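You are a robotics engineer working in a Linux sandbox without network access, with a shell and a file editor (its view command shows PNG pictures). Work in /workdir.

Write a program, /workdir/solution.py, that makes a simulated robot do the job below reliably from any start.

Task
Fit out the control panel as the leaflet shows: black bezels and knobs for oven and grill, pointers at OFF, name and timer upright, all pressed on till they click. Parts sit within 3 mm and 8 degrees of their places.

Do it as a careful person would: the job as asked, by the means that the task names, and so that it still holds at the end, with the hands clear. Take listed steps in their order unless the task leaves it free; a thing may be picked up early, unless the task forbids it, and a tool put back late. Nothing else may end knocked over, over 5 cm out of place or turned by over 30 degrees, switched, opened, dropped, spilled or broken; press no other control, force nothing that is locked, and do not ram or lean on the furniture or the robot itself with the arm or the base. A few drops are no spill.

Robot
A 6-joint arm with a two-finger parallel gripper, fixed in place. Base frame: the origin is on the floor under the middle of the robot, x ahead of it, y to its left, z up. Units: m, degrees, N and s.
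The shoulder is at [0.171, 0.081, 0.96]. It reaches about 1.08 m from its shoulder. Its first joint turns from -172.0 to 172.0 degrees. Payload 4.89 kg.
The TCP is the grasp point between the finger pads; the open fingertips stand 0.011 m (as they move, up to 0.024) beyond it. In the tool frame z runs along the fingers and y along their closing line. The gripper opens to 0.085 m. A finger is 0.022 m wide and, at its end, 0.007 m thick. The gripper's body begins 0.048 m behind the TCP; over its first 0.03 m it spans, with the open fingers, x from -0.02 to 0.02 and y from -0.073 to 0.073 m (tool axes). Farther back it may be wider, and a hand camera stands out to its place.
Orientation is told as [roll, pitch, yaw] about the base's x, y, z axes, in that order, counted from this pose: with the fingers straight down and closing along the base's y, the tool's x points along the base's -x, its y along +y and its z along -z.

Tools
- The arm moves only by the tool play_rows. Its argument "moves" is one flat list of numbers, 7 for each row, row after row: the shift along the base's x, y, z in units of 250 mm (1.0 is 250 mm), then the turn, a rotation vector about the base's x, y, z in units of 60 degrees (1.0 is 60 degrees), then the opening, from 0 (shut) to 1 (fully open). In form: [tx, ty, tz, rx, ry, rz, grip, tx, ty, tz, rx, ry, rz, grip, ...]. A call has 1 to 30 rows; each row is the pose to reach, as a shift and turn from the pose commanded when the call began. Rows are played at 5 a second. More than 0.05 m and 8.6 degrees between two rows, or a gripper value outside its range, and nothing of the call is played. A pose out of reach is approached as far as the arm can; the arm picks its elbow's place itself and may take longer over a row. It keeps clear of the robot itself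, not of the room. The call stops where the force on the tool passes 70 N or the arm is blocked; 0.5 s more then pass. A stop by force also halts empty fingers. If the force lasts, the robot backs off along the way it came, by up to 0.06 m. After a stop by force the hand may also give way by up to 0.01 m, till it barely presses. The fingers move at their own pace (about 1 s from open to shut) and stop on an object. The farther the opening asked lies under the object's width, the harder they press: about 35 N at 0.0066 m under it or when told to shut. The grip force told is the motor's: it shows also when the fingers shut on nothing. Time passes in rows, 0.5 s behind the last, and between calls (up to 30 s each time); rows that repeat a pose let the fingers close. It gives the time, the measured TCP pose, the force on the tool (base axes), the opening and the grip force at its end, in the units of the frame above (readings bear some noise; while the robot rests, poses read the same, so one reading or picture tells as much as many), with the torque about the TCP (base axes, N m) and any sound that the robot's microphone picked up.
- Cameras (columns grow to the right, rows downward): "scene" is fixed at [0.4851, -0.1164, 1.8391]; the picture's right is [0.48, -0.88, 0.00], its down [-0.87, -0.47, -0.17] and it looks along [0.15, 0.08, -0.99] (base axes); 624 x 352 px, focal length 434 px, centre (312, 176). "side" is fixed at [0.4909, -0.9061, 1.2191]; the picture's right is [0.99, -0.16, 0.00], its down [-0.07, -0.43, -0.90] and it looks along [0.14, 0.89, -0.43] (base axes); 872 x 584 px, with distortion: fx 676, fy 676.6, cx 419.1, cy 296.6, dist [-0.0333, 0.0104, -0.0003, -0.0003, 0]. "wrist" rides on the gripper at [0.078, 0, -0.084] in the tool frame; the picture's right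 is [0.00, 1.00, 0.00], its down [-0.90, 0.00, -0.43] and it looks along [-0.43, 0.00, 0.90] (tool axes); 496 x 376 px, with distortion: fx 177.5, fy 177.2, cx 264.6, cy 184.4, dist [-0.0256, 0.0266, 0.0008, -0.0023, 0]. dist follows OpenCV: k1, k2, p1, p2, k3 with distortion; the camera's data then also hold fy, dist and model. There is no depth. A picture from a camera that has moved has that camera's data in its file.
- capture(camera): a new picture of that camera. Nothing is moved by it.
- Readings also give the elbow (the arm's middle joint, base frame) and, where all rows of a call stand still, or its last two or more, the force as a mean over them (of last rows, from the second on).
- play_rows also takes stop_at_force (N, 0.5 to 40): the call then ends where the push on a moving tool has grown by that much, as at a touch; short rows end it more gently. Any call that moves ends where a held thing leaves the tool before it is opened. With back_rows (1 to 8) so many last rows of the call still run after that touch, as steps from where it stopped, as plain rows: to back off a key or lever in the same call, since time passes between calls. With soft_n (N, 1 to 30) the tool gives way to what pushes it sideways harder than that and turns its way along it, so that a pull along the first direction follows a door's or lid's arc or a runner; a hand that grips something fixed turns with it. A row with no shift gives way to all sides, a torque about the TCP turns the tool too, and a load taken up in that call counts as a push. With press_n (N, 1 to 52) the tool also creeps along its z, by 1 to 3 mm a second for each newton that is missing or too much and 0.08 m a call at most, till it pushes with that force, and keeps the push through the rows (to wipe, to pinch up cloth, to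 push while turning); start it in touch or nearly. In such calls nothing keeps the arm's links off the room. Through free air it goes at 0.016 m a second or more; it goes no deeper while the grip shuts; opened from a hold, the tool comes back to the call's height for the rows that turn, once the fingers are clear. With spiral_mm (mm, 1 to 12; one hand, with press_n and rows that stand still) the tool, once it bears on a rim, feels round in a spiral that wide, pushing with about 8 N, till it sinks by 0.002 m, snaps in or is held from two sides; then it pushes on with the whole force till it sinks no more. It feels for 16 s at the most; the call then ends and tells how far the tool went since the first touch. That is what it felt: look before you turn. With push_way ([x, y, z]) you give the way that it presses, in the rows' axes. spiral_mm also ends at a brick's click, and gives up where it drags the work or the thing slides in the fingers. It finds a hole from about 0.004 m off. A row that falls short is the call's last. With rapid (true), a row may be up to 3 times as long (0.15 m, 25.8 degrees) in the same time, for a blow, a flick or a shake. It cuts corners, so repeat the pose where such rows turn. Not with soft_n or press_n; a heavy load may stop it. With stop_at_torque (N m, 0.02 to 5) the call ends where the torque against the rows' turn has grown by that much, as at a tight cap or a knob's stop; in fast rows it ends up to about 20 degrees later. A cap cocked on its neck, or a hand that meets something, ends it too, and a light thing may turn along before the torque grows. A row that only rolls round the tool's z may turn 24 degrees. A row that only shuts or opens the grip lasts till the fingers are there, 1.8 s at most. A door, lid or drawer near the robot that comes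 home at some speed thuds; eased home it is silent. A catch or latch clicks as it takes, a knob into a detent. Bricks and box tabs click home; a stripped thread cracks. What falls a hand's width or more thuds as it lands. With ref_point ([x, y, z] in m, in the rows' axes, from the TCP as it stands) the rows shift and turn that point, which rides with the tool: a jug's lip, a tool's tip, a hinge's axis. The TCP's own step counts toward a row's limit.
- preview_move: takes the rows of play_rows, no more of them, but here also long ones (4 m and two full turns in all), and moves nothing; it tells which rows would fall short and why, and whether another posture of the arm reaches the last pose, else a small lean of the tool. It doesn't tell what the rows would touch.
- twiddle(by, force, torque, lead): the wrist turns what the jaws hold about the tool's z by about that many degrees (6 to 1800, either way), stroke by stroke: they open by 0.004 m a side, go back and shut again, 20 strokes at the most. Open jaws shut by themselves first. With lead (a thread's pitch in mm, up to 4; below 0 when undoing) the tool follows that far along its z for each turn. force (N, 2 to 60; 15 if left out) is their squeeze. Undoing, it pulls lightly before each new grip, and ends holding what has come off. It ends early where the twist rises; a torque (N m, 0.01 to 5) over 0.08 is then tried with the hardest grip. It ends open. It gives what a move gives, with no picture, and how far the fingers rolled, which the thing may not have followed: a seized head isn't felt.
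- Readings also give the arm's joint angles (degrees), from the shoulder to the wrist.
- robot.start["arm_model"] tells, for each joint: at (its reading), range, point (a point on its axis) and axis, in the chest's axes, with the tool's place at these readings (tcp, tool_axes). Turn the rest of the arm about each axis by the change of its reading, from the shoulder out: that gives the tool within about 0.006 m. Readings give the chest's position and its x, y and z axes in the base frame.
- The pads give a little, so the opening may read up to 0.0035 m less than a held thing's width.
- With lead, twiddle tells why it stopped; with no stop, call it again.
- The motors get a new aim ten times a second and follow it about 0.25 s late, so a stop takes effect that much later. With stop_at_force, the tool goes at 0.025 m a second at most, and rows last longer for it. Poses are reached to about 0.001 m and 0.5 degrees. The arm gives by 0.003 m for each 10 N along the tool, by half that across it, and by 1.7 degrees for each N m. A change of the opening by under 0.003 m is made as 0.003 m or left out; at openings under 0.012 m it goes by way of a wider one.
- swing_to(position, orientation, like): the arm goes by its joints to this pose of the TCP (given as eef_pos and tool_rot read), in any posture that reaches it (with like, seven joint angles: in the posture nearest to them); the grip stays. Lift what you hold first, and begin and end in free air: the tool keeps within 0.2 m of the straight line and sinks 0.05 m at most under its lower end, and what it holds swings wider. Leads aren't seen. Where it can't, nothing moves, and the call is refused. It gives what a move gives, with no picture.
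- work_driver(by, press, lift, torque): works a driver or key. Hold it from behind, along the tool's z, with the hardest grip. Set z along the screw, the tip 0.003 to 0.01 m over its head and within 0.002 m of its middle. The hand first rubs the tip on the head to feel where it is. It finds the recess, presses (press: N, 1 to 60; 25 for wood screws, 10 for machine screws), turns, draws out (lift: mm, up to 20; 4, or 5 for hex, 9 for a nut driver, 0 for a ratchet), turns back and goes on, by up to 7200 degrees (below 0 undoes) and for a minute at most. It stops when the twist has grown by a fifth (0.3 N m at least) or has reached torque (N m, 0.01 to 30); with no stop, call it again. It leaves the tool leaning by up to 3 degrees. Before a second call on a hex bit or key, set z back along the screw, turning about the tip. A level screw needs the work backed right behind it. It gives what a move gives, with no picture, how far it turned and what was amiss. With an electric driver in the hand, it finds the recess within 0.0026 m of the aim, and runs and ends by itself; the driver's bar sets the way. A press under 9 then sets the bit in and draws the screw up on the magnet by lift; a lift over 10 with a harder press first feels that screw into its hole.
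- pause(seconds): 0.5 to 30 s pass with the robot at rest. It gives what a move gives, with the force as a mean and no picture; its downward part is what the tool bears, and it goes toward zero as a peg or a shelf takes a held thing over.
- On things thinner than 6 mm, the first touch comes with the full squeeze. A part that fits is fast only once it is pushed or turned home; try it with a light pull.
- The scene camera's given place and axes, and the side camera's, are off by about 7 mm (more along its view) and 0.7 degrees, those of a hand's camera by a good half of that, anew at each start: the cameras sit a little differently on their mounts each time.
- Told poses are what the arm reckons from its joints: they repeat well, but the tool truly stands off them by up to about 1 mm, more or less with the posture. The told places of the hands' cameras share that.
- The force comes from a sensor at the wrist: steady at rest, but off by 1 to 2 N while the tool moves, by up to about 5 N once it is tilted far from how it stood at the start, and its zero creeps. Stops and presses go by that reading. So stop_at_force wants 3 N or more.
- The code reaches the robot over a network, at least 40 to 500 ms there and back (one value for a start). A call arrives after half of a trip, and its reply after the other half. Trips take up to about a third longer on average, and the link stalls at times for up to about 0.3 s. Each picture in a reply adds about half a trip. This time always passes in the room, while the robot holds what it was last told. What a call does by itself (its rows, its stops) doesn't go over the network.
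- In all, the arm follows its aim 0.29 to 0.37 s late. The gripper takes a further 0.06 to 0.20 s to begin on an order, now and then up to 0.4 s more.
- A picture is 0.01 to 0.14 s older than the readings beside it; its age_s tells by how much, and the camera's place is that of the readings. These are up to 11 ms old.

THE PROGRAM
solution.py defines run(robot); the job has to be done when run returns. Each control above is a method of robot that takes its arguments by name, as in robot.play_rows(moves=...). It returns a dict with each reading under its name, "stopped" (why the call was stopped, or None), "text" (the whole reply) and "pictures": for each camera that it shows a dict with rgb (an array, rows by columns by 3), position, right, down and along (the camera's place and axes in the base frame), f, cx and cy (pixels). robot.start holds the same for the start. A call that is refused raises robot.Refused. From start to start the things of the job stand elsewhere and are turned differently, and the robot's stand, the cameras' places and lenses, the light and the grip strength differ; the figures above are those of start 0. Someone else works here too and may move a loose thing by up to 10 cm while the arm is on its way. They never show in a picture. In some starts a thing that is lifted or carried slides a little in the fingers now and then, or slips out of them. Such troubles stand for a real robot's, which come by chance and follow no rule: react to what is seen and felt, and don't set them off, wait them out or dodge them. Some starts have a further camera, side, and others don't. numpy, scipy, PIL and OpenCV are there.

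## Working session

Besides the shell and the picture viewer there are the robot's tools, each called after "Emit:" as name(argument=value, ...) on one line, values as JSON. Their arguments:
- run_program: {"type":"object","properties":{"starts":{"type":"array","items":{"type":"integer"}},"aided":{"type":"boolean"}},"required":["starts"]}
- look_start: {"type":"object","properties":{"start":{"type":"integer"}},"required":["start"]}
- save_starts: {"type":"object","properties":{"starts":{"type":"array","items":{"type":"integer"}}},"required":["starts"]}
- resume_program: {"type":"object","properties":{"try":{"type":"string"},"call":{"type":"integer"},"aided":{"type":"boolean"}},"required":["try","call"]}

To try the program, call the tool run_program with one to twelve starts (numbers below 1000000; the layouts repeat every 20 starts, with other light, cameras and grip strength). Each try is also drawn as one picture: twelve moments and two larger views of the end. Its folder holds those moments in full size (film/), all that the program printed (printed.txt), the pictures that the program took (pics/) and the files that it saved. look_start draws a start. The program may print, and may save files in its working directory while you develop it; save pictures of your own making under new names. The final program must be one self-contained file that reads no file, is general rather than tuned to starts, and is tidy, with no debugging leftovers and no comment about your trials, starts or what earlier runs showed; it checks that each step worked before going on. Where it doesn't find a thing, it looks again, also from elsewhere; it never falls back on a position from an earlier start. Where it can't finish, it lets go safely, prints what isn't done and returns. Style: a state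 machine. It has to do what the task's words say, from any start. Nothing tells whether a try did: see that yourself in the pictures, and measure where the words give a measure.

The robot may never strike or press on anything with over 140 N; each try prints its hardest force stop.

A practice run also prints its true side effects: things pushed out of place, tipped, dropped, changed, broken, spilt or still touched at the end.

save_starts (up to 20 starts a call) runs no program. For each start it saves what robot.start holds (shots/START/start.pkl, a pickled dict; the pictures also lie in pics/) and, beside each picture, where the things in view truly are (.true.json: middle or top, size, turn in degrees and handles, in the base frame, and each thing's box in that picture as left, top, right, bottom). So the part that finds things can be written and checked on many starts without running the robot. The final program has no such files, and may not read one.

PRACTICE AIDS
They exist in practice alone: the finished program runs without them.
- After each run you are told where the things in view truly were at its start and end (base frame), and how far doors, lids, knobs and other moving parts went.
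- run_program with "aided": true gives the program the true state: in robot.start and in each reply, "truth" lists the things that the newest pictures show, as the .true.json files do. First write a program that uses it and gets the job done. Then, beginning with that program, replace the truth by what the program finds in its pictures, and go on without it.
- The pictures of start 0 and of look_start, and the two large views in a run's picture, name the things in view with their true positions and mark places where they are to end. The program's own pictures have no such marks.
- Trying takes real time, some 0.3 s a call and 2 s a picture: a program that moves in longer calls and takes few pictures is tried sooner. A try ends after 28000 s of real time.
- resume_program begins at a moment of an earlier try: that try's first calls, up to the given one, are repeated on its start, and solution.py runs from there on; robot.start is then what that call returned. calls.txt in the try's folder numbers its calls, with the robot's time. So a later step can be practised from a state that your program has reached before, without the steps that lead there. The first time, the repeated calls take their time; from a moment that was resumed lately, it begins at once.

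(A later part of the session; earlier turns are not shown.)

```bash
cd /workdir; cat src/00_head.py src/10_arm.py src/20_view.py src/30_panel.py
```

```text
"""Fit out a cooker's control panel: button, timer, lamps and name, then bezels and frame, then knobs.

The hand camera is calibrated on the panel's print, every part is located in 6 degrees of freedom
by fitting its model to several pictures, and a planner picks collision-free grasps, setting a part
down in between where it has to be turned over.  Lengths are in metres, angles in degrees unless named.
"""
import math
from dataclasses import dataclass, replace
from enum import Enum
from functools import cache, cached_property, lru_cache

import cv2
import numpy as np
from scipy.optimize import least_squares
from scipy.spatial import ConvexHull
from scipy.spatial.transform import Rotation

cv2.setNumThreads(1)

MM = 0.001
UP = np.array([0.0, 0.0, 1.0])
TABLE_TOP, TRAY_TOP, PANEL_TOP = 0.740, 0.752, 0.778


# ---------------------------------------------------------------- poses (4 x 4 matrices)

def turn(axis, degrees):
    return Rotation.from_rotvec(unit(np.asarray(axis, float)) * math.radians(degrees)).as_matrix()


def pose_of(position=(0, 0, 0), rotation=np.eye(3)):
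    position, rotation = np.asarray(position, float), np.asarray(rotation, float)
    pose = np.zeros(np.broadcast_shapes(position.shape[:-1], rotation.shape[:-2]) + (4, 4))
    pose[..., :3, :3], pose[..., :3, 3], pose[..., 3, 3] = rotation, position, 1
    return pose


def flat_pose(x, y, z, yaw):
    return pose_of((x, y, z), turn(UP, yaw))


def shifted(pose, by):
    pose = pose.copy()
    pose[..., :3, 3] += by
    return pose


def inverse(pose):
    back = np.swapaxes(pose[..., :3, :3], -1, -2)
    return pose_of(-(back @ pose[..., :3, 3:])[..., 0], back)


def apply(pose, points):
    """Points (n x 3) moved by one pose, or by each of a stack of poses."""
    points = np.asarray(points, float)
    if pose.ndim == 2:
        return points @ pose[:3, :3].T + pose[:3, 3]
    return points @ np.swapaxes(pose[:, :3, :3], 1, 2) + pose[:, None, :3, 3]


def unit(vectors):
    return vectors / np.maximum(np.linalg.norm(vectors, axis=-1, keepdims=True), 1e-12)


def angle_between(a, b):
    return math.degrees(math.acos(float(np.clip(unit(a) @ unit(b), -1, 1))))


def yaw_of(pose):
    return math.degrees(math.atan2(pose[1, 0], pose[0, 0]))


def gap(a, b):
    """Distance and angle between two poses."""
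    angle = Rotation.from_matrix(a[:3, :3].T @ b[:3, :3]).magnitude()
    return float(np.linalg.norm(a[:3, 3] - b[:3, 3])), math.degrees(angle)


# ---------------------------------------------------------------- arm and hand

TOOL_DOWN = np.diag([-1.0, 1.0, -1.0])
SHOULDER = np.array([0.06, 0.0, 0.96])
UPPER_ARM, FOREARM, SIDE_OFFSET, WRIST_LINK, TOOL_LENGTH = 0.425, 0.392, 0.134, 0.100, 0.242
FULL_OPENING, PAD_HALF_WIDTH, PAD_LENGTH, PAD_THICKNESS = 0.085, 0.011, 0.0375, 0.0075
CAMERA_IN_TOOL = np.array([0.078, 0.0, -0.084])


def fingertip(opening):
    """How far the fingertips stand beyond the TCP."""
    return np.sqrt(0.0575 ** 2 - (opening / 2 - 0.0057) ** 2) - 0.033


def hand_solids(opening):
    """Corner points of the convex pieces of the hand, in the tool frame; the two pads come first."""
    y, z = opening / 2, float(fingertip(opening))
    swing = math.atan2(y - 0.0057, z + 0.033) - 0.70
    ky = 0.0306 + 0.0315 * math.cos(swing) + 0.0038 * math.sin(swing)
    kz = -0.0835 - 0.0315 * math.sin(swing) - 0.0038 * math.cos(swing)
    outlines = [
        (PAD_HALF_WIDTH, [(y, z), (y + PAD_THICKNESS, z), (y + PAD_THICKNESS, z - PAD_LENGTH), (y, z - PAD_LENGTH)]),
        (0.008, [(y + 0.0075, z - 0.006), (y + 0.013, z - 0.007), (y + 0.015, z - 0.036), (y + 0.0075, z - 0.038)]),
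        (0.0195, [(y + 0.001, z - 0.041), (y + 0.006, z - 0.038), (y + 0.014, z - 0.041), (y + 0.014, z - 0.049),
                  (0.019, -0.081), (0.007, -0.081), (0.007, -0.074)]),
        (0.0145, [(y + 0.008, z - 0.038), (y + 0.030, z - 0.045), (y + 0.032, z - 0.052), (ky + 0.007, kz + 0.002),
                  (ky, kz - 0.007), (ky - 0.012, kz), (y + 0.012, z - 0.052)])]
    solids = [np.array([(sx * half, side * a, b) for sx in (-1, 1) for a, b in outline])
              for half, outline in outlines for side in (-1, 1)]
    palm = [(0.020, -0.047), (0.043, -0.080), (0.037, -0.095)]
    return solids + [np.array([(sx * 0.012, side * a, b) for sx in (-1, 1) for side in (-1, 1) for a, b in palm])]


def posture(tool):
    """Inverse kinematics of one or many tool poses: the wrist's angles (radians), elbow bend, wrist points."""
    along, across = tool[..., :3, 2], tool[..., :3, 0]
    wrist = tool[..., :3, 3] - TOOL_LENGTH * along - SHOULDER
    radius = np.maximum(np.hypot(wrist[..., 0], wrist[..., 1]), SIDE_OFFSET)
    heading = np.arctan2(wrist[..., 1], wrist[..., 0]) - np.arcsin(SIDE_OFFSET / radius)
    ahead = np.stack([np.cos(heading), np.sin(heading), 0 * heading], -1)
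    left = np.cross(UP, ahead)
    pitch = np.arctan2(-(along * ahead).sum(-1), -along[..., 2])
    link = ahead * np.cos(pitch)[..., None] - UP * np.sin(pitch)[..., None]
    roll = np.arctan2((np.cross(across, link) * along).sum(-1), -(across * link).sum(-1))
    forearm_end = wrist - WRIST_LINK * link - SIDE_OFFSET * left
    bend = ((forearm_end ** 2).sum(-1) - UPPER_ARM ** 2 - FOREARM ** 2) / (2 * UPPER_ARM * FOREARM)
    angles = np.stack([heading, pitch, np.arcsin(np.clip((along * left).sum(-1), -1, 1)), roll], -1)
    joints = np.stack([wrist, forearm_end + SIDE_OFFSET * left, forearm_end], -2) + SHOULDER
    return angles, np.degrees(np.arccos(np.clip(bend, -1, 1))), joints


def orientation(angles):
    """The tool's rotation for the wrist angles that posture() gives."""
    return Rotation.from_euler("ZYX", angles[..., :3]).as_matrix() @ TOOL_DOWN @ \
        Rotation.from_rotvec(angles[..., 3:] * UP).as_matrix()


def reachable(tool, least_bend=18):
    angles, bend, _ = posture(tool)
    return (bend > least_bend) & (bend < 145) & (np.abs(angles[..., 3]) < math.radians(168))


def leaning_pose(point, offset, yaw, least_bend=28):
    """The tool pose that has its point `offset` at `point`, leaning outward no more than the reach asks."""
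    sideways = np.cross(np.asarray(point) - SHOULDER, UP)
    for lean in range(0, 50, 2):
        rotation = turn(sideways, lean) @ turn(UP, yaw) @ TOOL_DOWN
        tool = pose_of(point - rotation @ offset, rotation)
        if reachable(tool, least_bend):
            return tool
    return None


def straight_path(start, goal, step):
    """Poses along a straight line, the wrist turning the way that keeps it within its range."""
    first, last = posture(start)[0], posture(goal)[0]
    count = max(1, math.ceil(gap(start, goal)[0] / step))
    while True:
        share = np.linspace(0, 1, count + 1)[:, None]
        poses = pose_of(start[:3, 3] + share * (goal[:3, 3] - start[:3, 3]), orientation(first + share * (last - first)))
        if max(gap(a, b)[1] for a, b in zip(poses, poses[1:])) < 8:
            return list(poses[1:])
        count += 1


class Arm:
    """Moves the tool to absolute poses and keeps the newest readings."""

    def __init__(self, robot):
        self.robot, self.grip, self.clicks = robot, FULL_OPENING, 0
        self.read(robot.start)

    def read(self, reply):
        rotation = Rotation.from_euler("xyz", reply["tool_rot"], degrees=True).as_matrix() @ TOOL_DOWN
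        self.tool, self.opening = pose_of(reply["eef_pos"], rotation), reply["gripper_width"]
        self.clicks += sum(line.startswith("heard") and ("snap" in line or "click" in line)
                           for line in reply["text"].splitlines())

    def play(self, poses, **options):
        """One call of play_rows through these poses; True if it ran to its end."""
        moves = []
        for pose in poses:
            twist = Rotation.from_matrix(pose[:3, :3] @ self.tool[:3, :3].T).as_rotvec(degrees=True)
            moves += [*((pose[:3, 3] - self.tool[:3, 3]) / 0.25), *(twist / 60), self.grip / FULL_OPENING]
        reply = self.robot.play_rows(moves=[float(value) for value in moves], **options)
        self.read(reply)
        dev_call(self, poses, options, reply)  # DEV
        if reply["stopped"] and "left the tool" in reply["stopped"] and self.grip == 0:
            self.move_fingers(0)
        return not reply["stopped"]

    def move(self, *goals, step=0.044, **options):
        """Go straight from pose to pose; False if something stopped the move."""
        poses = [self.tool]
        for goal in goals:
            if goal is goals[-1] or gap(poses[-1], goal) > (2 * MM, 0):
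                poses += straight_path(poses[-1], goal, step)
        return all(self.play(poses[first:first + 30], **options) for first in range(1, len(poses), 30))

    def feel_to(self, goal, force, step=5 * MM):
        """Go slowly toward a pose; False if a touch ended the move."""
        return self.move(goal, step=step, stop_at_force=force)

    def push_down(self, force, **options):
        self.play([self.tool] * 6, press_n=force, push_way=[0, 0, -1], **options)

    def move_fingers(self, opening):
        self.grip = opening
        self.play([self.tool])

# ---------------------------------------------------------------- pictures

class View:
    """A picture with its camera.  Hand pictures share `mount`, the correction of the camera's told place."""

    def __init__(self, picture, tool=None, opening=0.0, mount=None):
        self.rgb = np.ascontiguousarray(picture["rgb"], np.uint8)
        axes = np.array([picture["right"], picture["down"], picture["along"]], float).T
        self.told = pose_of(picture["position"], Rotation.from_matrix(axes).as_matrix())
        self.focal = np.array([picture["f"], picture.get("fy", picture["f"])], float)
        self.centre = np.array([picture["cx"], picture["cy"]], float) - 0.5
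        self.dist = np.array(picture.get("dist", np.zeros(5)), float)
        self.tool, self.opening, self.mount = tool, opening, mount
        self.cover = None

    @property
    def camera(self):
        return self.told if self.mount is None else self.told @ self.mount

    def project(self, points, camera=None):
        """Pixels of world points; points far outside the field of view land off the picture."""
        local = apply(inverse(self.camera if camera is None else camera), points)
        depth = np.maximum(local[..., 2], 1e-6)
        x, y = np.clip(local[..., 0] / depth, -3, 3), np.clip(local[..., 1] / depth, -3, 3)
        k1, k2, p1, p2, k3 = self.dist
        r2 = x * x + y * y
        radial = 1 + r2 * (k1 + r2 * (k2 + r2 * k3))
        bent = np.stack([x * radial + 2 * p1 * x * y + p2 * (r2 + 2 * x * x),
                         y * radial + p1 * (r2 + 2 * y * y) + 2 * p2 * x * y], -1)
        return bent * self.focal + self.centre

    def hand_cover(self):
        """Mask of the pixels in which the hand shows."""
        if self.cover is None:
            self.cover = np.zeros(self.rgb.shape[:2], np.uint8)
            for solid in hand_solids(self.opening) if self.tool is not None else []:
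                points = apply(self.tool, ((solid[:, None] + solid[None]) / 2).reshape(-1, 3))
                corners = np.round(np.clip(self.project(points), -2000, 2000)).astype(np.int32)
                cv2.fillConvexPoly(self.cover, cv2.convexHull(corners), 1)
            self.cover = cv2.dilate(self.cover, np.ones((7, 7), np.uint8))
            self.cover[:2], self.cover[-2:], self.cover[:, :2], self.cover[:, -2:] = 1, 1, 1, 1
        return self.cover

    def sample(self, points):
        """Colours at a grid of world points, and whether each of them is in clear sight."""
        pixels = np.clip(self.project(points), -9, 2000).astype(np.float32)
        colours = cv2.remap(self.rgb, pixels, None, cv2.INTER_CUBIC, borderMode=cv2.BORDER_REPLICATE)
        return colours, cv2.remap(self.hand_cover(), pixels, None, cv2.INTER_NEAREST, borderValue=1) == 0


def plane_grid(pose, half_x, half_y, step):
    """World points on the xy plane of a pose: rows run along its y, columns along its x."""
    nx, ny = round(half_x / step), round(half_y / step)
    x, y = np.meshgrid(np.arange(-nx, nx + 1) * step, np.arange(-ny, ny + 1) * step)
    return apply(pose, np.stack([x, y, 0 * x], -1))


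def find_rectangle(evidence, grid, size, yaws, band):
    """Pose and score of the rectangle that has the most evidence just inside its border and the least outside."""
    step = float(np.linalg.norm(grid[0, 1] - grid[0, 0]))
    reach = size[0] / 2 + band + 0.02
    best = (-np.inf, None)
    for yaw in yaws:
        local = np.abs(plane_grid(flat_pose(0, 0, 0, -yaw), reach, reach, step))
        outside = np.maximum(local[..., 0] - size[0] / 2, local[..., 1] - size[1] / 2)
        kernel = -np.sin(math.pi * np.clip(outside / band, -1, 1))
        score = cv2.filter2D(evidence, -1, np.float32(kernel / np.abs(kernel).sum()))
        spot = np.unravel_index(score.argmax(), score.shape)
        if score[spot] > best[0]:
            best = (score[spot], flat_pose(*grid[spot], yaw))
    return best[1], best[0]


def colour_evidence(views, grid, test):
    """Mean vote of the views, from -1 to 1, that a grid point has a colour."""
    total, count = np.zeros(grid.shape[:2], np.float32), np.zeros(grid.shape[:2], np.float32)
    for view in views:
        colours, seen = view.sample(grid)
        colours = colours.astype(np.float32)
        seen &= colours.sum(-1) > 90
        total += np.clip(test(*np.moveaxis(colours / (colours.sum(-1, keepdims=True) + 1), -1, 0)), -1, 1) * seen
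        count += seen
    return total / np.maximum(count, 1)


# ---------------------------------------------------------------- the panel and the camera's calibration

PANEL_SIZE = (0.598, 0.140)
SPINDLES = np.array([-260, -190, -120, -50, 20, 190, 260]) * MM
SPINDLE_ROW = -21.8 * MM
BUTTON_HOLE, TIMER_POCKET = (105, -39.4), (105, 25.6)  # mm
PRINT_HEIGHT, PRINT_SEARCHES = 0.3 * MM, (0.03, 0.008, 0.004)
# The white print as (x, y, half width, half height) in the panel's frame: ticks, OFFs, names.
PRINT = np.array([(x, 10.0, 1.2, 3.0) for x in SPINDLES / MM] +
                 [(x - 0.9, 19.6, 11.0, 4.0) for x in SPINDLES / MM] +
                 [(-120.0, -58.0, 19.5, 3.5), (103.7, -58.0, 16.0, 3.5), (190.4, -58.0, 14.0, 3.5),
                  (258.4, -58.0, 14.0, 3.5)]) * MM
LONG_PRINT = np.array([(x, -58.0, 27.0, 3.5) for x in (-260, -190, -50, 20)]) * MM


def find_panel(views):
    """Rough pose of the blue panel, or None."""
    grid = plane_grid(flat_pose(0.8, 0, PANEL_TOP, 0), 0.5, 0.7, 0.005)
    blue = colour_evidence(views, grid, lambda r, g, b: np.minimum(b - g + 0.045, b - r + 0.11) / 0.03)
    pose, score = find_rectangle(blue, grid, PANEL_SIZE, range(-115, -64), 0.04)
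    return pose if score > 0.4 else None


def read_print(view, panel, search):
    """Where the pieces of print show in a view: (index into PRINT, pixel) for those in clear sight."""
    step, half_x, half_y = 0.5 * MM, 0.33, 0.10
    plane = panel @ pose_of((0, 0, PRINT_HEIGHT))
    grid = plane_grid(plane, half_x, half_y, step)
    colours, seen = view.sample(grid)
    rays = grid - view.camera[:3, 3]
    seen &= np.linalg.norm(rays, axis=-1) ** 2 < 0.42 * -rays[..., 2]
    red = np.ascontiguousarray(colours[..., 0])
    ground = cv2.medianBlur(red, 41).astype(np.float32)
    white = (red - ground) / (ground + 8) * seen

    def window(x, y, half_width, half_height):
        return (slice(max(0, round((y - half_height + half_y) / step)), round((y + half_height + half_y) / step) + 1),
                slice(max(0, round((x - half_width + half_x) / step)), round((x + half_width + half_x) / step) + 1))

    layout = np.zeros_like(white)
    for piece in np.vstack([PRINT, LONG_PRINT]):
        layout[window(*piece)] = 1
    layout -= cv2.blur(layout, (21, 21))
    n = round(search / step)
    match = cv2.matchTemplate(np.clip(white, 0, 0.6), layout[n:-n, n:-n], cv2.TM_CCORR)
    shift = (np.array(np.unravel_index(match.argmax(), match.shape))[::-1] - n) * step
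    found = []
    for index, (x, y, half_width, half_height) in enumerate(PRINT):
        spot = expected = np.array([x, y]) + shift
        for _ in range(4):
            rows, columns = window(*spot, half_width + 3.5 * MM, half_height + 1.7 * MM)
            patch = white[rows, columns]
            if not seen[rows, columns].all() or patch.max() < 0.15 or patch.min() < -0.45:
                break
            weights = np.clip(patch - 0.15 * patch.max(), 0, None)
            moments = cv2.moments(weights)
            spot = np.array([columns.start + moments["m10"] / moments["m00"],
                             rows.start + moments["m01"] / moments["m00"]]) * step - (half_x, half_y)
        else:
            clean_border = np.concatenate([weights[:, 0], weights[:, -1]]).mean() < 0.05 * weights.max()
            if clean_border and np.linalg.norm(spot - expected) < min(search, 5 * MM):
                found.append((index, view.project(apply(plane, [*spot, 0]))))
    return found


def fit_panel(views, panel, searches, mount=None):
    """Refine the panel's pose on its print, and with it `mount` (in place) if that is given.

    Returns the pose and the number of sightings that agree with it."""
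    marks = np.column_stack([PRINT[:, :2], np.full(len(PRINT), PRINT_HEIGHT)])
    agreeing = 0
    for search in searches:
        sightings = [(view, read_print(view, panel, search)) for view in views]
        sightings = [(view, [i for i, _ in found], np.array([p for _, p in found]))
                     for view, found in sightings if len(found) >= 2]
        if not sightings:
            return panel, 0

        def unpack(x):
            change = np.eye(4) if mount is None else pose_of(x[3:6], Rotation.from_rotvec(x[6:]).as_matrix())
            return panel @ flat_pose(x[0], x[1], 0, math.degrees(x[2])), change

        def misfit(x):
            pose, change = unpack(x)
            errors = [(view.project(apply(pose, marks[indices]), view.camera @ change) - pixels).ravel()
                      for view, indices, pixels in sightings]
            return np.concatenate(errors + [x * 10])

        fit = least_squares(misfit, np.zeros(3 if mount is None else 9), loss="cauchy", f_scale=search / 0.012,
                            x_scale=MM)
        panel, change = unpack(fit.x)
        if mount is not None:
            mount[:] = mount @ change
        agreeing = int((np.linalg.norm(fit.fun[:-len(fit.x)].reshape(-1, 2), axis=1) < 1.0).sum())
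    return panel, agreeing
```

```bash
cd /workdir; cat src/40_shapes.py src/45_fixtures.py src/47_colours.py src/50_closeup.py
```

```text
# ---------------------------------------------------------------- shapes

BRASS, BLACK, WHITE, RED, ORANGE, WOOD, FELT, ENAMEL, KNOWN = range(9)


def lathed(*profile, x=0.0, y=0.0, sides=24):
    """Corner points of a turned piece, from (radius, height) pairs in mm."""
    angles = (np.arange(sides) + 0.5) * 2 * math.pi / sides
    return np.array([(x + r * math.cos(a), y + r * math.sin(a), z) for r, z in profile for a in angles]) * MM


def block(length, width, bottom, top, x=0.0, y=0.0, bevel=0.0):
    """Corner points of a box given in mm."""
    levels = sorted({(bottom, bevel), (bottom + bevel, 0), (top - bevel, 0), (top, bevel)})
    return np.array([(x + a * (length / 2 - inset), y + b * (width / 2 - inset), z)
                     for a in (-1, 1) for b in (-1, 1) for z, inset in levels]) * MM


class Solid:
    """A convex piece of one material."""

    def __init__(self, points, material=KNOWN):
        hull = ConvexHull(points)
        self.points, self.material = points, material
        self.planes = np.unique(hull.equations.round(7), axis=0).astype(np.float32)
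        self.edges = []
        for face, neighbours in enumerate(hull.neighbors):
            for corner, other in enumerate(neighbours):
                normals = hull.equations[[face, other], :3]
                if face < other and normals[0] @ normals[1] < 0.9999:
                    self.edges.append((*points[np.delete(hull.simplices[face], corner)], *normals))

    def span(self, origins, rays):
        """How far along each ray it enters and leaves the piece."""
        outside = np.float32(origins) @ self.planes[:, :3].T + self.planes[:, 3]
        rate = np.float32(rays) @ self.planes[:, :3].T
        reach = -outside / np.where(np.abs(rate) < 1e-9, 1e-9, rate)
        return np.where(rate <= -1e-9, reach, -np.inf).max(-1), np.where(rate > -1e-9, reach, np.inf).min(-1)


def sphere_points(count):
    height = 1 - (2 * np.arange(count) + 1) / count
    around, radius = np.arange(count) * math.pi * (3 - math.sqrt(5)), np.sqrt(1 - height ** 2)
    return np.column_stack([radius * np.cos(around), radius * np.sin(around), height])


def frame_along(direction):
    """A rotation whose z axis is this direction."""
    z = unit(direction)
    x = unit(np.cross(z, (0, 1, 0) if abs(z[1]) < 0.8 else (1, 0, 0)))
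    return np.column_stack([x, np.cross(z, x), z])


def evenly(weights, count):
    """Indices that sample a list evenly by its weights."""
    return np.searchsorted(np.cumsum(weights), (np.arange(count) + 0.5) / count * weights.sum())


class Shape:
    """Convex pieces less an optional hole, with the edges and faces that show from each direction."""

    DIRECTIONS = sphere_points(400)
    EDGE_SAMPLES, FACE_SAMPLES = 128, 96
    hole, loose = None, False

    def __init__(self, *solids):
        self.solids = list(solids)

    @cached_property
    def corners(self):
        return np.vstack([solid.points for solid in self.solids])

    @cached_property
    def middle(self):
        return (self.corners.min(0) + self.corners.max(0)) / 2

    @cached_property
    def radius(self):
        return float(np.linalg.norm(self.corners - self.middle, axis=1).max())

    def cast(self, origins, rays, solids=None):
        """Distance along each ray to the shape (inf for a miss) and the material met."""
        distance, material = np.full(rays.shape[:-1], np.inf, np.float32), np.full(rays.shape[:-1], KNOWN, np.uint8)
        into, out_of = self.hole.span(origins, rays) if self.hole else (np.inf, -np.inf)
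        for solid in solids or self.solids:
            enter, leave = solid.span(origins, rays)
            enter = np.maximum(enter, 0)
            enter = np.where((into <= enter) & (enter < out_of), out_of, enter)
            nearer = (enter < leave) & (enter < distance)
            distance[nearer], material[nearer] = enter[nearer], solid.material
        return distance, material

    @cached_property
    def edge_points(self):
        """Points along all edges: place, tangent, the normals of the two faces, and the length they stand for."""
        samples = []
        for solid in self.solids + ([self.hole] if self.hole else []):
            for start, end, first, second in solid.edges:
                length = np.linalg.norm(end - start)
                count = math.ceil(length / (0.06 * self.radius))
                samples += [(start + (end - start) * (i + 0.5) / count, (end - start) / length, first, second,
                             length / count) for i in range(count)]
        return [np.array(column) for column in zip(*samples)]

    def aspect(self, direction):
        """Samples of the edges and the faces that show from a direction, with their length and area."""
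        standoff = 0.12 + 2 * self.radius
        eye = self.middle + standoff * direction
        points, tangents, first, second, lengths = self.edge_points
        rays = unit(eye - points)
        crease = (first * second).sum(1) < 0.8
        outline = (first * rays).sum(1) * (second * rays).sum(1) < 0
        weights = lengths * np.linalg.norm(np.cross(tangents, rays), axis=1) * (crease | outline)
        some = weights > 0
        weights[some] *= np.isinf(self.cast(points[some] + 0.4 * MM * rays[some], rays[some])[0])
        picks = evenly(weights, self.EDGE_SAMPLES)
        facing = pose_of(eye, frame_along(-direction))
        local = apply(inverse(facing), self.corners)
        low, high = (local[:, :2] / local[:, 2:]).min(0), (local[:, :2] / local[:, 2:]).max(0)
        spread = np.column_stack([(np.arange(377) + 0.5) / 377, np.arange(377) * 233 / 377 % 1])
        rays = np.column_stack([low + spread * (high - low), np.ones(377)]) @ facing[:3, :3].T
        distance, material = self.cast(eye, rays)
        hits = np.flatnonzero(np.isfinite(distance))
        area = np.prod(high - low) * standoff ** 2 * len(hits) / 377
        hits = hits[np.argsort(material[hits], kind="stable")][evenly(np.ones(len(hits)), self.FACE_SAMPLES)]
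        return (points[picks], tangents[picks], weights.sum(),
                eye + rays[hits] * distance[hits, None], material[hits], area)

    @cached_property
    def aspects(self):
        return [np.array(column, np.float32) for column in zip(*map(self.aspect, self.DIRECTIONS))]

    def seen_from(self, poses, eyes):
        """Index into `aspects` for each pose and eye."""
        return ((apply(inverse(poses), eyes) - self.middle) @ self.DIRECTIONS.T).argmax(-1)


# ---------------------------------------------------------------- fixtures

TRAY_SIZE, FELT_SIZE = (0.416, 0.156), (0.410, 0.150)
RACK_ROW, RACK_HEIGHT = 39 * MM, 12 * MM


def tray_shape(rack_x, rack_length, rack_width, holes):
    return Shape(Solid(block(*np.divide(TRAY_SIZE, MM), -12, -0.2), WOOD),
                 Solid(block(*np.divide(FELT_SIZE, MM), -0.2, 0), FELT),
                 Solid(block(rack_length, rack_width, 0, RACK_HEIGHT / MM, rack_x, RACK_ROW / MM), WOOD),
                 *[Solid(lathed((r, 11), (r, 12.1), x=x, y=RACK_ROW / MM, sides=8), BLACK) for x, r in holes])


TABLE = Shape(Solid(block(800, 1600, -20, 0, x=400), WOOD))
LEFT_TRAY = tray_shape(84, 208, 24, [(0, 6.5), (84, 5.5), (168, 5.5)])
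RIGHT_TRAY = tray_shape(168, 74, 17, [(138, 4), (198, 4)])
PANEL = Shape(Solid(block(*np.divide(PANEL_SIZE, MM), -8, 0), ENAMEL), Solid(block(586, 128, -38, -8), WOOD),
              *[Solid(lathed((r, 0), (r, top), x=x, y=SPINDLE_ROW / MM, sides=12))
                for x in SPINDLES / MM for r, top in ((10.5, 5), (4.2, 22))],
              *[Solid(lathed((r, -1), (r, top), x=x, y=y, sides=12), colour) for x, y, r, top, colour in (
                  (190, 50, 13, 0.1, ORANGE), (260, 50, 13, 0.1, RED), (190, 50, 7, 0.2, BLACK), (260, 50, 7, 0.2, BLACK),
                  (*BUTTON_HOLE, 6.5, 0.1, WHITE), (-150, 50, 4, 0.1, BLACK), (-90, 50, 4, 0.1, BLACK))],
              Solid(block(60, 34, -1, 0.1, *TIMER_POCKET)),
              *[Solid(block(2 * a + 2, 2 * b + 2, -1, 0.1, x, y)) for x, y, a, b in np.vstack([PRINT, LONG_PRINT]) / MM])
# The room behind the panel in which the leaflet leans.
LEAFLET = Shape(Solid(np.array([(x, y, z) for x in (-330, 330) for y, z in ((76, -38), (216, 262), (400, -38))]) * MM))


def render(things, eye, rays):
    """Distance along each ray of a grid to the nearest of some (shape, pose), and the material met."""
    distance, material = np.full(rays.shape[:2], 99, np.float32), np.full(rays.shape[:2], KNOWN, np.uint8)
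    basis = np.linalg.inv(np.column_stack([rays[0, 1] - rays[0, 0], rays[1, 0] - rays[0, 0], rays[0, 0]]))
    for shape, pose in things:
        for solid in shape.solids:
            corners = (apply(pose, solid.points) - eye) @ basis.T
            pixels = corners[:, :2] / np.maximum(corners[:, 2:], 1e-3)
            low, high = np.clip([pixels.min(0), pixels.max(0) + 2], 0, distance.shape[::-1]).astype(int)
            if corners[:, 2].max() > 0 and (low < high).all():
                window = np.s_[low[1]:high[1], low[0]:high[0]]
                reach, met = shape.cast(apply(inverse(pose), eye), rays[window] @ pose[:3, :3], [solid])
                nearer = reach < distance[window]
                distance[window][nearer] = reach[nearer]
                material[window][nearer] = KNOWN if shape.loose else met[nearer]
    return distance, material


def greenness(r, g, b):
    return np.minimum(g - r + 0.03, g - b - 0.01) / 0.03


def felt_colour(views, trays):
    """The colour in which the felt shows, which tells the brightness and cast of the hand's camera."""
    samples = [view.sample(plane_grid(pose, 0.2, 0.07, 0.005)) for view in views for _, pose in trays]
    colours = np.vstack([colours[seen] for colours, seen in samples]).astype(np.float32)
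    return np.median(colours[greenness(*colours.T / (colours.sum(1) + 1)) > 0.5], axis=0)


def find_trays(views, panel):
    """The two trays as (shape, pose), or as many of them as show."""
    trays = []
    for shape, side in ((LEFT_TRAY, -1), (RIGHT_TRAY, 1)):
        grid = plane_grid(flat_pose(*apply(panel, (side * 0.25, -0.22, 0))[:2], TRAY_TOP, 0), 0.24, 0.36, 4 * MM)
        yaws = yaw_of(panel) + np.arange(-30, 31, 1.5)
        pose, score = find_rectangle(colour_evidence(views, grid, greenness), grid, FELT_SIZE, yaws, 0.025)
        if score > 0.35:
            grid = plane_grid(pose_of(pose[:3, 3]), 0.2, 0.24, MM)
            yaws = yaw_of(pose) + np.arange(-1.5, 1.6, 0.25)
            pose, _ = find_rectangle(colour_evidence(views, grid, greenness), grid, FELT_SIZE, yaws, 7 * MM)
            trays.append((shape, pose))
    return trays


# ---------------------------------------------------------------- colours

# Each material as Gaussians (share, mean, spread) over the tones() of its colours.
SWATCHES = [
    (BRASS, 0.03, (0.45, -0.79, -0.72), (0.154, 0.213, 0.21)),
    (BRASS, 0.14, (0.39, -0.40, -0.54), (0.175, 0.171, 0.19)),
    (BRASS, 0.20, (0.49, -0.24, -0.29), (0.116, 0.181, 0.21)),
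    (BRASS, 0.25, (0.42, -0.12, -0.01), (0.054, 0.077, 0.21)),
    (BRASS, 0.26, (0.33, -0.09, 0.43), (0.054, 0.066, 0.21)),
    (BRASS, 0.12, (0.16, 0.06, 0.72), (0.058, 0.145, 0.18)),
    (BLACK, 0.09, (0.16, 0.01, -1.42), (0.179, 0.103, 0.31)),
    (BLACK, 0.26, (0.29, 0.19, -0.96), (0.111, 0.092, 0.50)),
    (BLACK, 0.40, (0.21, 0.31, -0.58), (0.045, 0.047, 0.38)),
    (BLACK, 0.25, (0.41, -0.06, -0.55), (0.072, 0.179, 0.33)),
    (WHITE, 0.09, (0.32, 0.22, -0.09), (0.076, 0.058, 0.22)),
    (WHITE, 0.91, (0.18, 0.27, 0.64), (0.042, 0.040, 0.18)),
    (RED, 0.35, (1.70, 1.43, -1.17), (0.116, 0.149, 0.24)),
    (RED, 0.39, (1.40, 1.06, -1.05), (0.156, 0.259, 0.33)),
    (RED, 0.26, (0.93, 0.91, -0.35), (0.177, 0.240, 0.33)),
    (ORANGE, 0.10, (0.79, -0.83, -0.46), (0.056, 0.252, 0.19)),
    (ORANGE, 0.47, (0.70, -0.77, -0.02), (0.050, 0.426, 0.22)),
    (ORANGE, 0.43, (0.59, -0.19, 0.22), (0.070, 0.260, 0.15)),
    (WOOD, 0.02, (0.67, -0.30, -0.94), (0.062, 0.156, 0.20)),
    (WOOD, 0.03, (0.51, -0.02, -0.61), (0.069, 0.113, 0.22)),
    (WOOD, 0.34, (0.45, 0.16, -0.02), (0.040, 0.054, 0.21)),
    (WOOD, 0.61, (0.42, 0.10, 0.25), (0.042, 0.055, 0.15)),
    (FELT, 0.07, (0.04, 0.02, -0.43), (0.045, 0.047, 0.25)),
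    (FELT, 0.93, (0.00, 0.00, -0.03), (0.031, 0.035, 0.16)),
    (ENAMEL, 0.10, (0.15, 0.25, -0.65), (0.061, 0.041, 0.20)),
    (ENAMEL, 0.55, (0.03, 0.27, -0.17), (0.045, 0.036, 0.17)),
    (ENAMEL, 0.35, (0.09, 0.30, 0.03), (0.050, 0.036, 0.27)),
]
GLARE = (0.13, 0.15, 0.8)
TONE_LOW, TONE_STEP, TONE_CELLS = np.array([-0.4, -2.0, -2.4]), np.array([0.025, 0.03, 0.1]), (88, 128, 38)


def tones(colours, felt):
    """Redness, pallor and lightness of colours, relative to the colour of the trays' felt."""
    red, green, blue = np.moveaxis(np.log((colours + 8) / np.float32(felt + 8)), -1, 0)
    return np.stack([red - green, red + blue - 2 * green, green], -1)


@cache
def likelihoods():
    """How likely each cell of tones is for each material."""
    cells = TONE_LOW + TONE_STEP * (np.indices(TONE_CELLS).reshape(3, -1).T + 0.5)
    table = np.zeros((len(cells), KNOWN), np.float32)
    for material, share, mean, spread in SWATCHES:
        table[:, material] += share * np.exp(-0.5 * (((cells - mean) / spread) ** 2).sum(1)) / np.prod(spread) / 15.75
    return table


def part_evidence(colours, ground, felt):
    """From -1 to 1 for each material of the parts: whether the pixels show it rather than the ground expected."""
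    tone = tones(colours, felt)
    glaring_wood = (ground == WOOD) & (colours[..., 0] > 250) & (colours[..., 2] < 180) & (tone[..., 2] < 0.62)
    tone[colours.min(-1) > 235] = GLARE
    cell = np.clip((tone - TONE_LOW) / TONE_STEP, 0, np.subtract(TONE_CELLS, 1)).astype(np.int32)
    likely = likelihoods()[np.ravel_multi_index(np.moveaxis(cell, -1, 0), TONE_CELLS)]
    usual = np.take_along_axis(likely, np.minimum(ground, ENAMEL)[..., None], -1)
    usual += 0.1 * likely[..., WOOD:].sum(-1, keepdims=True)
    odds = np.log((likely[..., :WOOD] + 0.02) / (usual + 0.1 * likely[..., :WOOD].max(-1, keepdims=True) + 0.02))
    return np.clip(odds / 2, -1, 1) * ((ground != KNOWN) & ~glaring_wood)[..., None]


# ---------------------------------------------------------------- fitting a shape to several pictures

def best_views(views, centre, fixtures, count=6):
    """The views that see a spot past the fixtures, from near by and from different sides."""
    patch = plane_grid(pose_of(centre + 5 * MM * UP), 0.015, 0.015, 0.0075)
    rays = np.array([view.camera[:3, 3] for view in views])[:, None] - patch.reshape(-1, 3)
    clear = np.array([view.sample(patch)[1].ravel() for view in views])
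    for shape, pose in fixtures:
        for solid in shape.solids[:2]:
            clear &= np.isinf(shape.cast(apply(inverse(pose), patch.reshape(-1, 3)), rays @ pose[:3, :3], [solid])[0])
    directions, chosen = unit(rays.mean(1)), []
    quality = clear.mean(1) ** 2 * np.maximum(directions[:, 2] - 0.3, 0) / (rays.mean(1) ** 2).sum(1)
    floor = 0.12 * quality.max()
    while len(chosen) < count and quality.max() > floor:
        best = quality.argmax()
        chosen.append(views[best])
        quality *= np.minimum(np.linalg.norm(directions - directions[best], axis=1) / 0.4, 1)
    return chosen


class Closeup:
    """Square pinhole pictures of one spot, cut from several views, and what known things hide in them."""

    def __init__(self, views, centre, radius, things, felt, scale=0.8 * MM):
        self.scale, self.felt = scale, felt
        self.eyes = np.array([view.camera[:3, 3] for view in views])
        self.axes = np.array([frame_along(centre - eye).T for eye in self.eyes])
        layers, matrices = [], []
        for view, eye, facing in zip(views, self.eyes, np.swapaxes(self.axes, 1, 2)):
            grid = plane_grid(pose_of(centre, facing), radius, radius, scale)
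            self.size, distance = len(grid), np.linalg.norm(centre - eye)
            lens = np.array([[distance / scale, 0, self.size // 2], [0, distance / scale, self.size // 2], [0, 0, 1]])
            matrices.append(lens @ inverse(pose_of(eye, facing))[:3])
            colours, seen = view.sample(grid)
            depth, material = render(things, eye, grid - eye)
            seen[[0, -1]] = seen[:, [0, -1]] = False
            layers.append((colours.astype(np.float32), depth * distance * seen, material))
        self.matrices = np.array(matrices)
        self.colours, self.depth, self.ground = (np.concatenate(layer) for layer in zip(*layers))
        self.shades, self.first_rows = np.sqrt(self.colours), np.arange(len(views)) * self.size

    def locate(self, matrices, points):
        """Pixels in the stacked pictures of points given per view, their flat indices, and which are in sight."""
        image = points @ np.swapaxes(matrices[..., :3], -1, -2) + matrices[..., None, :, 3]
        pixels = np.clip(image[..., :2] / image[..., 2:], 0, self.size - 1)
        pixels[..., 1] += self.first_rows[:, None]
        index = (pixels[..., 1] + 0.5).astype(np.int32) * self.size + (pixels[..., 0] + 0.5).astype(np.int32)
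        return pixels, index, image[..., 2] < self.depth.take(index) + 3 * MM

    @cached_property
    def evidence(self):
        return cv2.GaussianBlur(part_evidence(self.colours, self.ground, self.felt), (0, 0), 0.7)

    @cached_property
    def grain(self):
        """Direction (as a doubled angle) and clearness of the edges that no known thing accounts for."""
        dx, dy = (cv2.Sobel(self.shades, -1, *order, scale=1 / 8) for order in ((1, 0), (0, 1)))
        grain = np.stack([(dy * dy - dx * dx).sum(-1), -2 * (dx * dy).sum(-1)], -1)
        grain /= (dx * dx + dy * dy).sum(-1, keepdims=True) + 0.25
        known = cv2.morphologyEx(self.ground, cv2.MORPH_GRADIENT, np.ones((3, 3), np.uint8)) > 0
        grain[known] *= 0.3
        return cv2.GaussianBlur(grain, (0, 0), 0.8)

    def match(self, kind, poses, stride=1):
        """For each pose: how well the colours and the edges agree (-1 to 1), and their sum in square metres."""
        aspect = kind.seen_from(poses, self.eyes)
        matrices = self.matrices @ poses[:, None]
        edges, tangents, faces, materials = (kind.aspects[i][aspect, stride // 2::stride] for i in (0, 1, 3, 4))
        lengths, areas = kind.aspects[2][aspect], kind.aspects[5][aspect]
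        _, index, faces_seen = self.locate(matrices, faces)
        colour = (self.evidence.take(index * WOOD + materials.astype(np.int32)) * faces_seen).mean(-1)
        _, index, edges_seen = self.locate(matrices, edges)
        x, y = np.moveaxis(tangents @ np.swapaxes(self.axes[:, :2] @ poses[:, None, :3, :3], -1, -2), -1, 0)
        grain = self.grain.reshape(-1, 2)[index]
        edge = ((grain[..., 0] * (x * x - y * y) + grain[..., 1] * 2 * x * y) / (x * x + y * y + 0.02) * edges_seen).mean(-1)
        return (colour.sum(-1) / np.maximum(faces_seen.mean(-1).sum(-1), 0.2),
                edge.sum(-1) / np.maximum(edges_seen.mean(-1).sum(-1), 0.2),
                (colour * areas + 2.5 * MM * (edge - 0.1 * edges_seen.mean(-1)) * lengths).mean(-1))

    def scan(self, kind, places):
        """For each way of lying, the pose at the place where its colours fit best, and how well they do."""
        centre = places.mean(0)
        poses = shifted(kind.lying, centre)
        aspect = kind.seen_from(poses, self.eyes)
        faces, materials, areas = kind.aspects[3][aspect, ::2], kind.aspects[4][aspect, ::2], kind.aspects[5][aspect]
        index = self.locate(self.matrices @ poses[:, None], faces)[1] * WOOD + materials.astype(np.int32)
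        moves = self.locate(self.matrices, np.vstack([centre, places]))[1] * WOOD
        scores = np.array([(self.evidence.take(index + move[:, None], mode="clip").mean(-1) * areas).mean(-1)
                           for move in (moves[:, 1:] - moves[:, :1]).T])
        return shifted(kind.lying, places[scores.argmax(0)]), scores.max(0)

    def climb(self, kind, poses, rounds=5):
        """Improve each of some rough poses by a random search."""
        random = np.random.default_rng(0)
        for spread in 0.72 ** np.arange(rounds):
            steps = random.normal(size=(len(poses), 56, 6)) * spread * np.repeat([3.5 * MM, 0.25], 3)
            steps[:, 0] = 0
            trials = np.concatenate([nudged(pose, kind.middle, some) for pose, some in zip(poses, steps)])
            best = np.argsort(-self.match(kind, trials, 3)[2].reshape(len(poses), -1))[:, :5]
            poses = [nudged(pose, kind.middle, np.average(some[picks], 0, (5, 3, 2, 1, 1)))
                     for pose, some, picks in zip(poses, steps, best)]
        return poses

    def find_edges(self, shape, pose, reach):
        """For each edge sample: pixels from it to the likeliest edge in the picture, a weight, and the
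        pixels it moves per shift and turn of the shape."""
        aspect = shape.seen_from(pose, self.eyes)
        points, tangents, lengths = (column[aspect] for column in shape.aspects[:3])
        points, tangents = points @ pose[:3, :3].T + pose[:3, 3], tangents @ pose[:3, :3].T
        pixels, _, in_sight = self.locate(self.matrices, points)
        moved = np.stack([self.locate(self.matrices, points + 1e-4 * axis)[0] - pixels for axis in np.eye(3)], -1) / 1e-4
        along = unit((moved @ tangents[..., None])[..., 0])
        normal = np.stack([along[..., 1], -along[..., 0]], -1)
        per_shift = (normal[..., None, :] @ moved)[..., 0, :]
        steps = np.arange(-2 * reach - 2, 2 * reach + 2.1, 0.5)
        across = (pixels[..., None, :] + steps[:, None] * normal[..., None, :]).reshape(-1, len(steps), 2)
        profile = cv2.remap(self.shades, across.astype(np.float32), None, cv2.INTER_LINEAR)
        slope = np.linalg.norm(profile[:, 2:] - profile[:, :-2], axis=-1)
        before, peak, after = slope[:, :-2], slope[:, 1:-1], slope[:, 2:]
        offsets = steps[2:-2] + 0.25 * (after - before) / np.maximum(2 * peak - before - after, 1e-6)
        merit = (peak >= before) * (peak > after) * peak / (peak + 0.6) * np.exp(-0.5 * (offsets / reach) ** 2)
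        best = merit.argmax(1)[:, None]
        offsets, peak, merit = (np.take_along_axis(a, best, 1).reshape(in_sight.shape) for a in (offsets, peak, merit))
        weights = merit * peak / (peak + 0.6) * in_sight * lengths[:, None] / (self.scale * shape.EDGE_SAMPLES)
        arms = points - apply(pose, shape.middle)
        return offsets.ravel(), weights.ravel(), np.concatenate([per_shift, np.cross(arms, per_shift)], -1).reshape(-1, 6)

    def align(self, shape, pose, reaches=(3, 2, 2, 1.5, 1.5, 1, 1, 1), freedom=np.eye(6)):
        """Move a shape till its edges lie on those in the pictures, along the rows of `freedom` (shift, turn)."""
        damping = np.diag([1.0] * 3 + [shape.radius ** 2] * 3) * 0.3 / self.scale ** 2
        for reach in reaches:
            offsets, weights, rates = self.find_edges(shape, pose, reach)
            rates = rates @ freedom.T
            step = np.zeros(len(freedom))
            for spread in (2 * reach, reach, reach / 2):
                robust = rates.T * (weights / (1 + ((offsets - rates @ step) / spread) ** 2))
                step = np.linalg.solve(robust @ rates + freedom @ damping @ freedom.T, robust @ offsets)
            pose = nudged(pose, shape.middle, step @ freedom)
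        return pose


def nudged(pose, pivot, steps):
    """A pose shifted and turned about its point `pivot` by one or many six-vectors in the base frame."""
    rotation = Rotation.from_rotvec(steps[..., 3:]).as_matrix() @ pose[:3, :3]
    return pose_of(apply(pose, pivot) + steps[..., :3] - rotation @ pivot, rotation)
```

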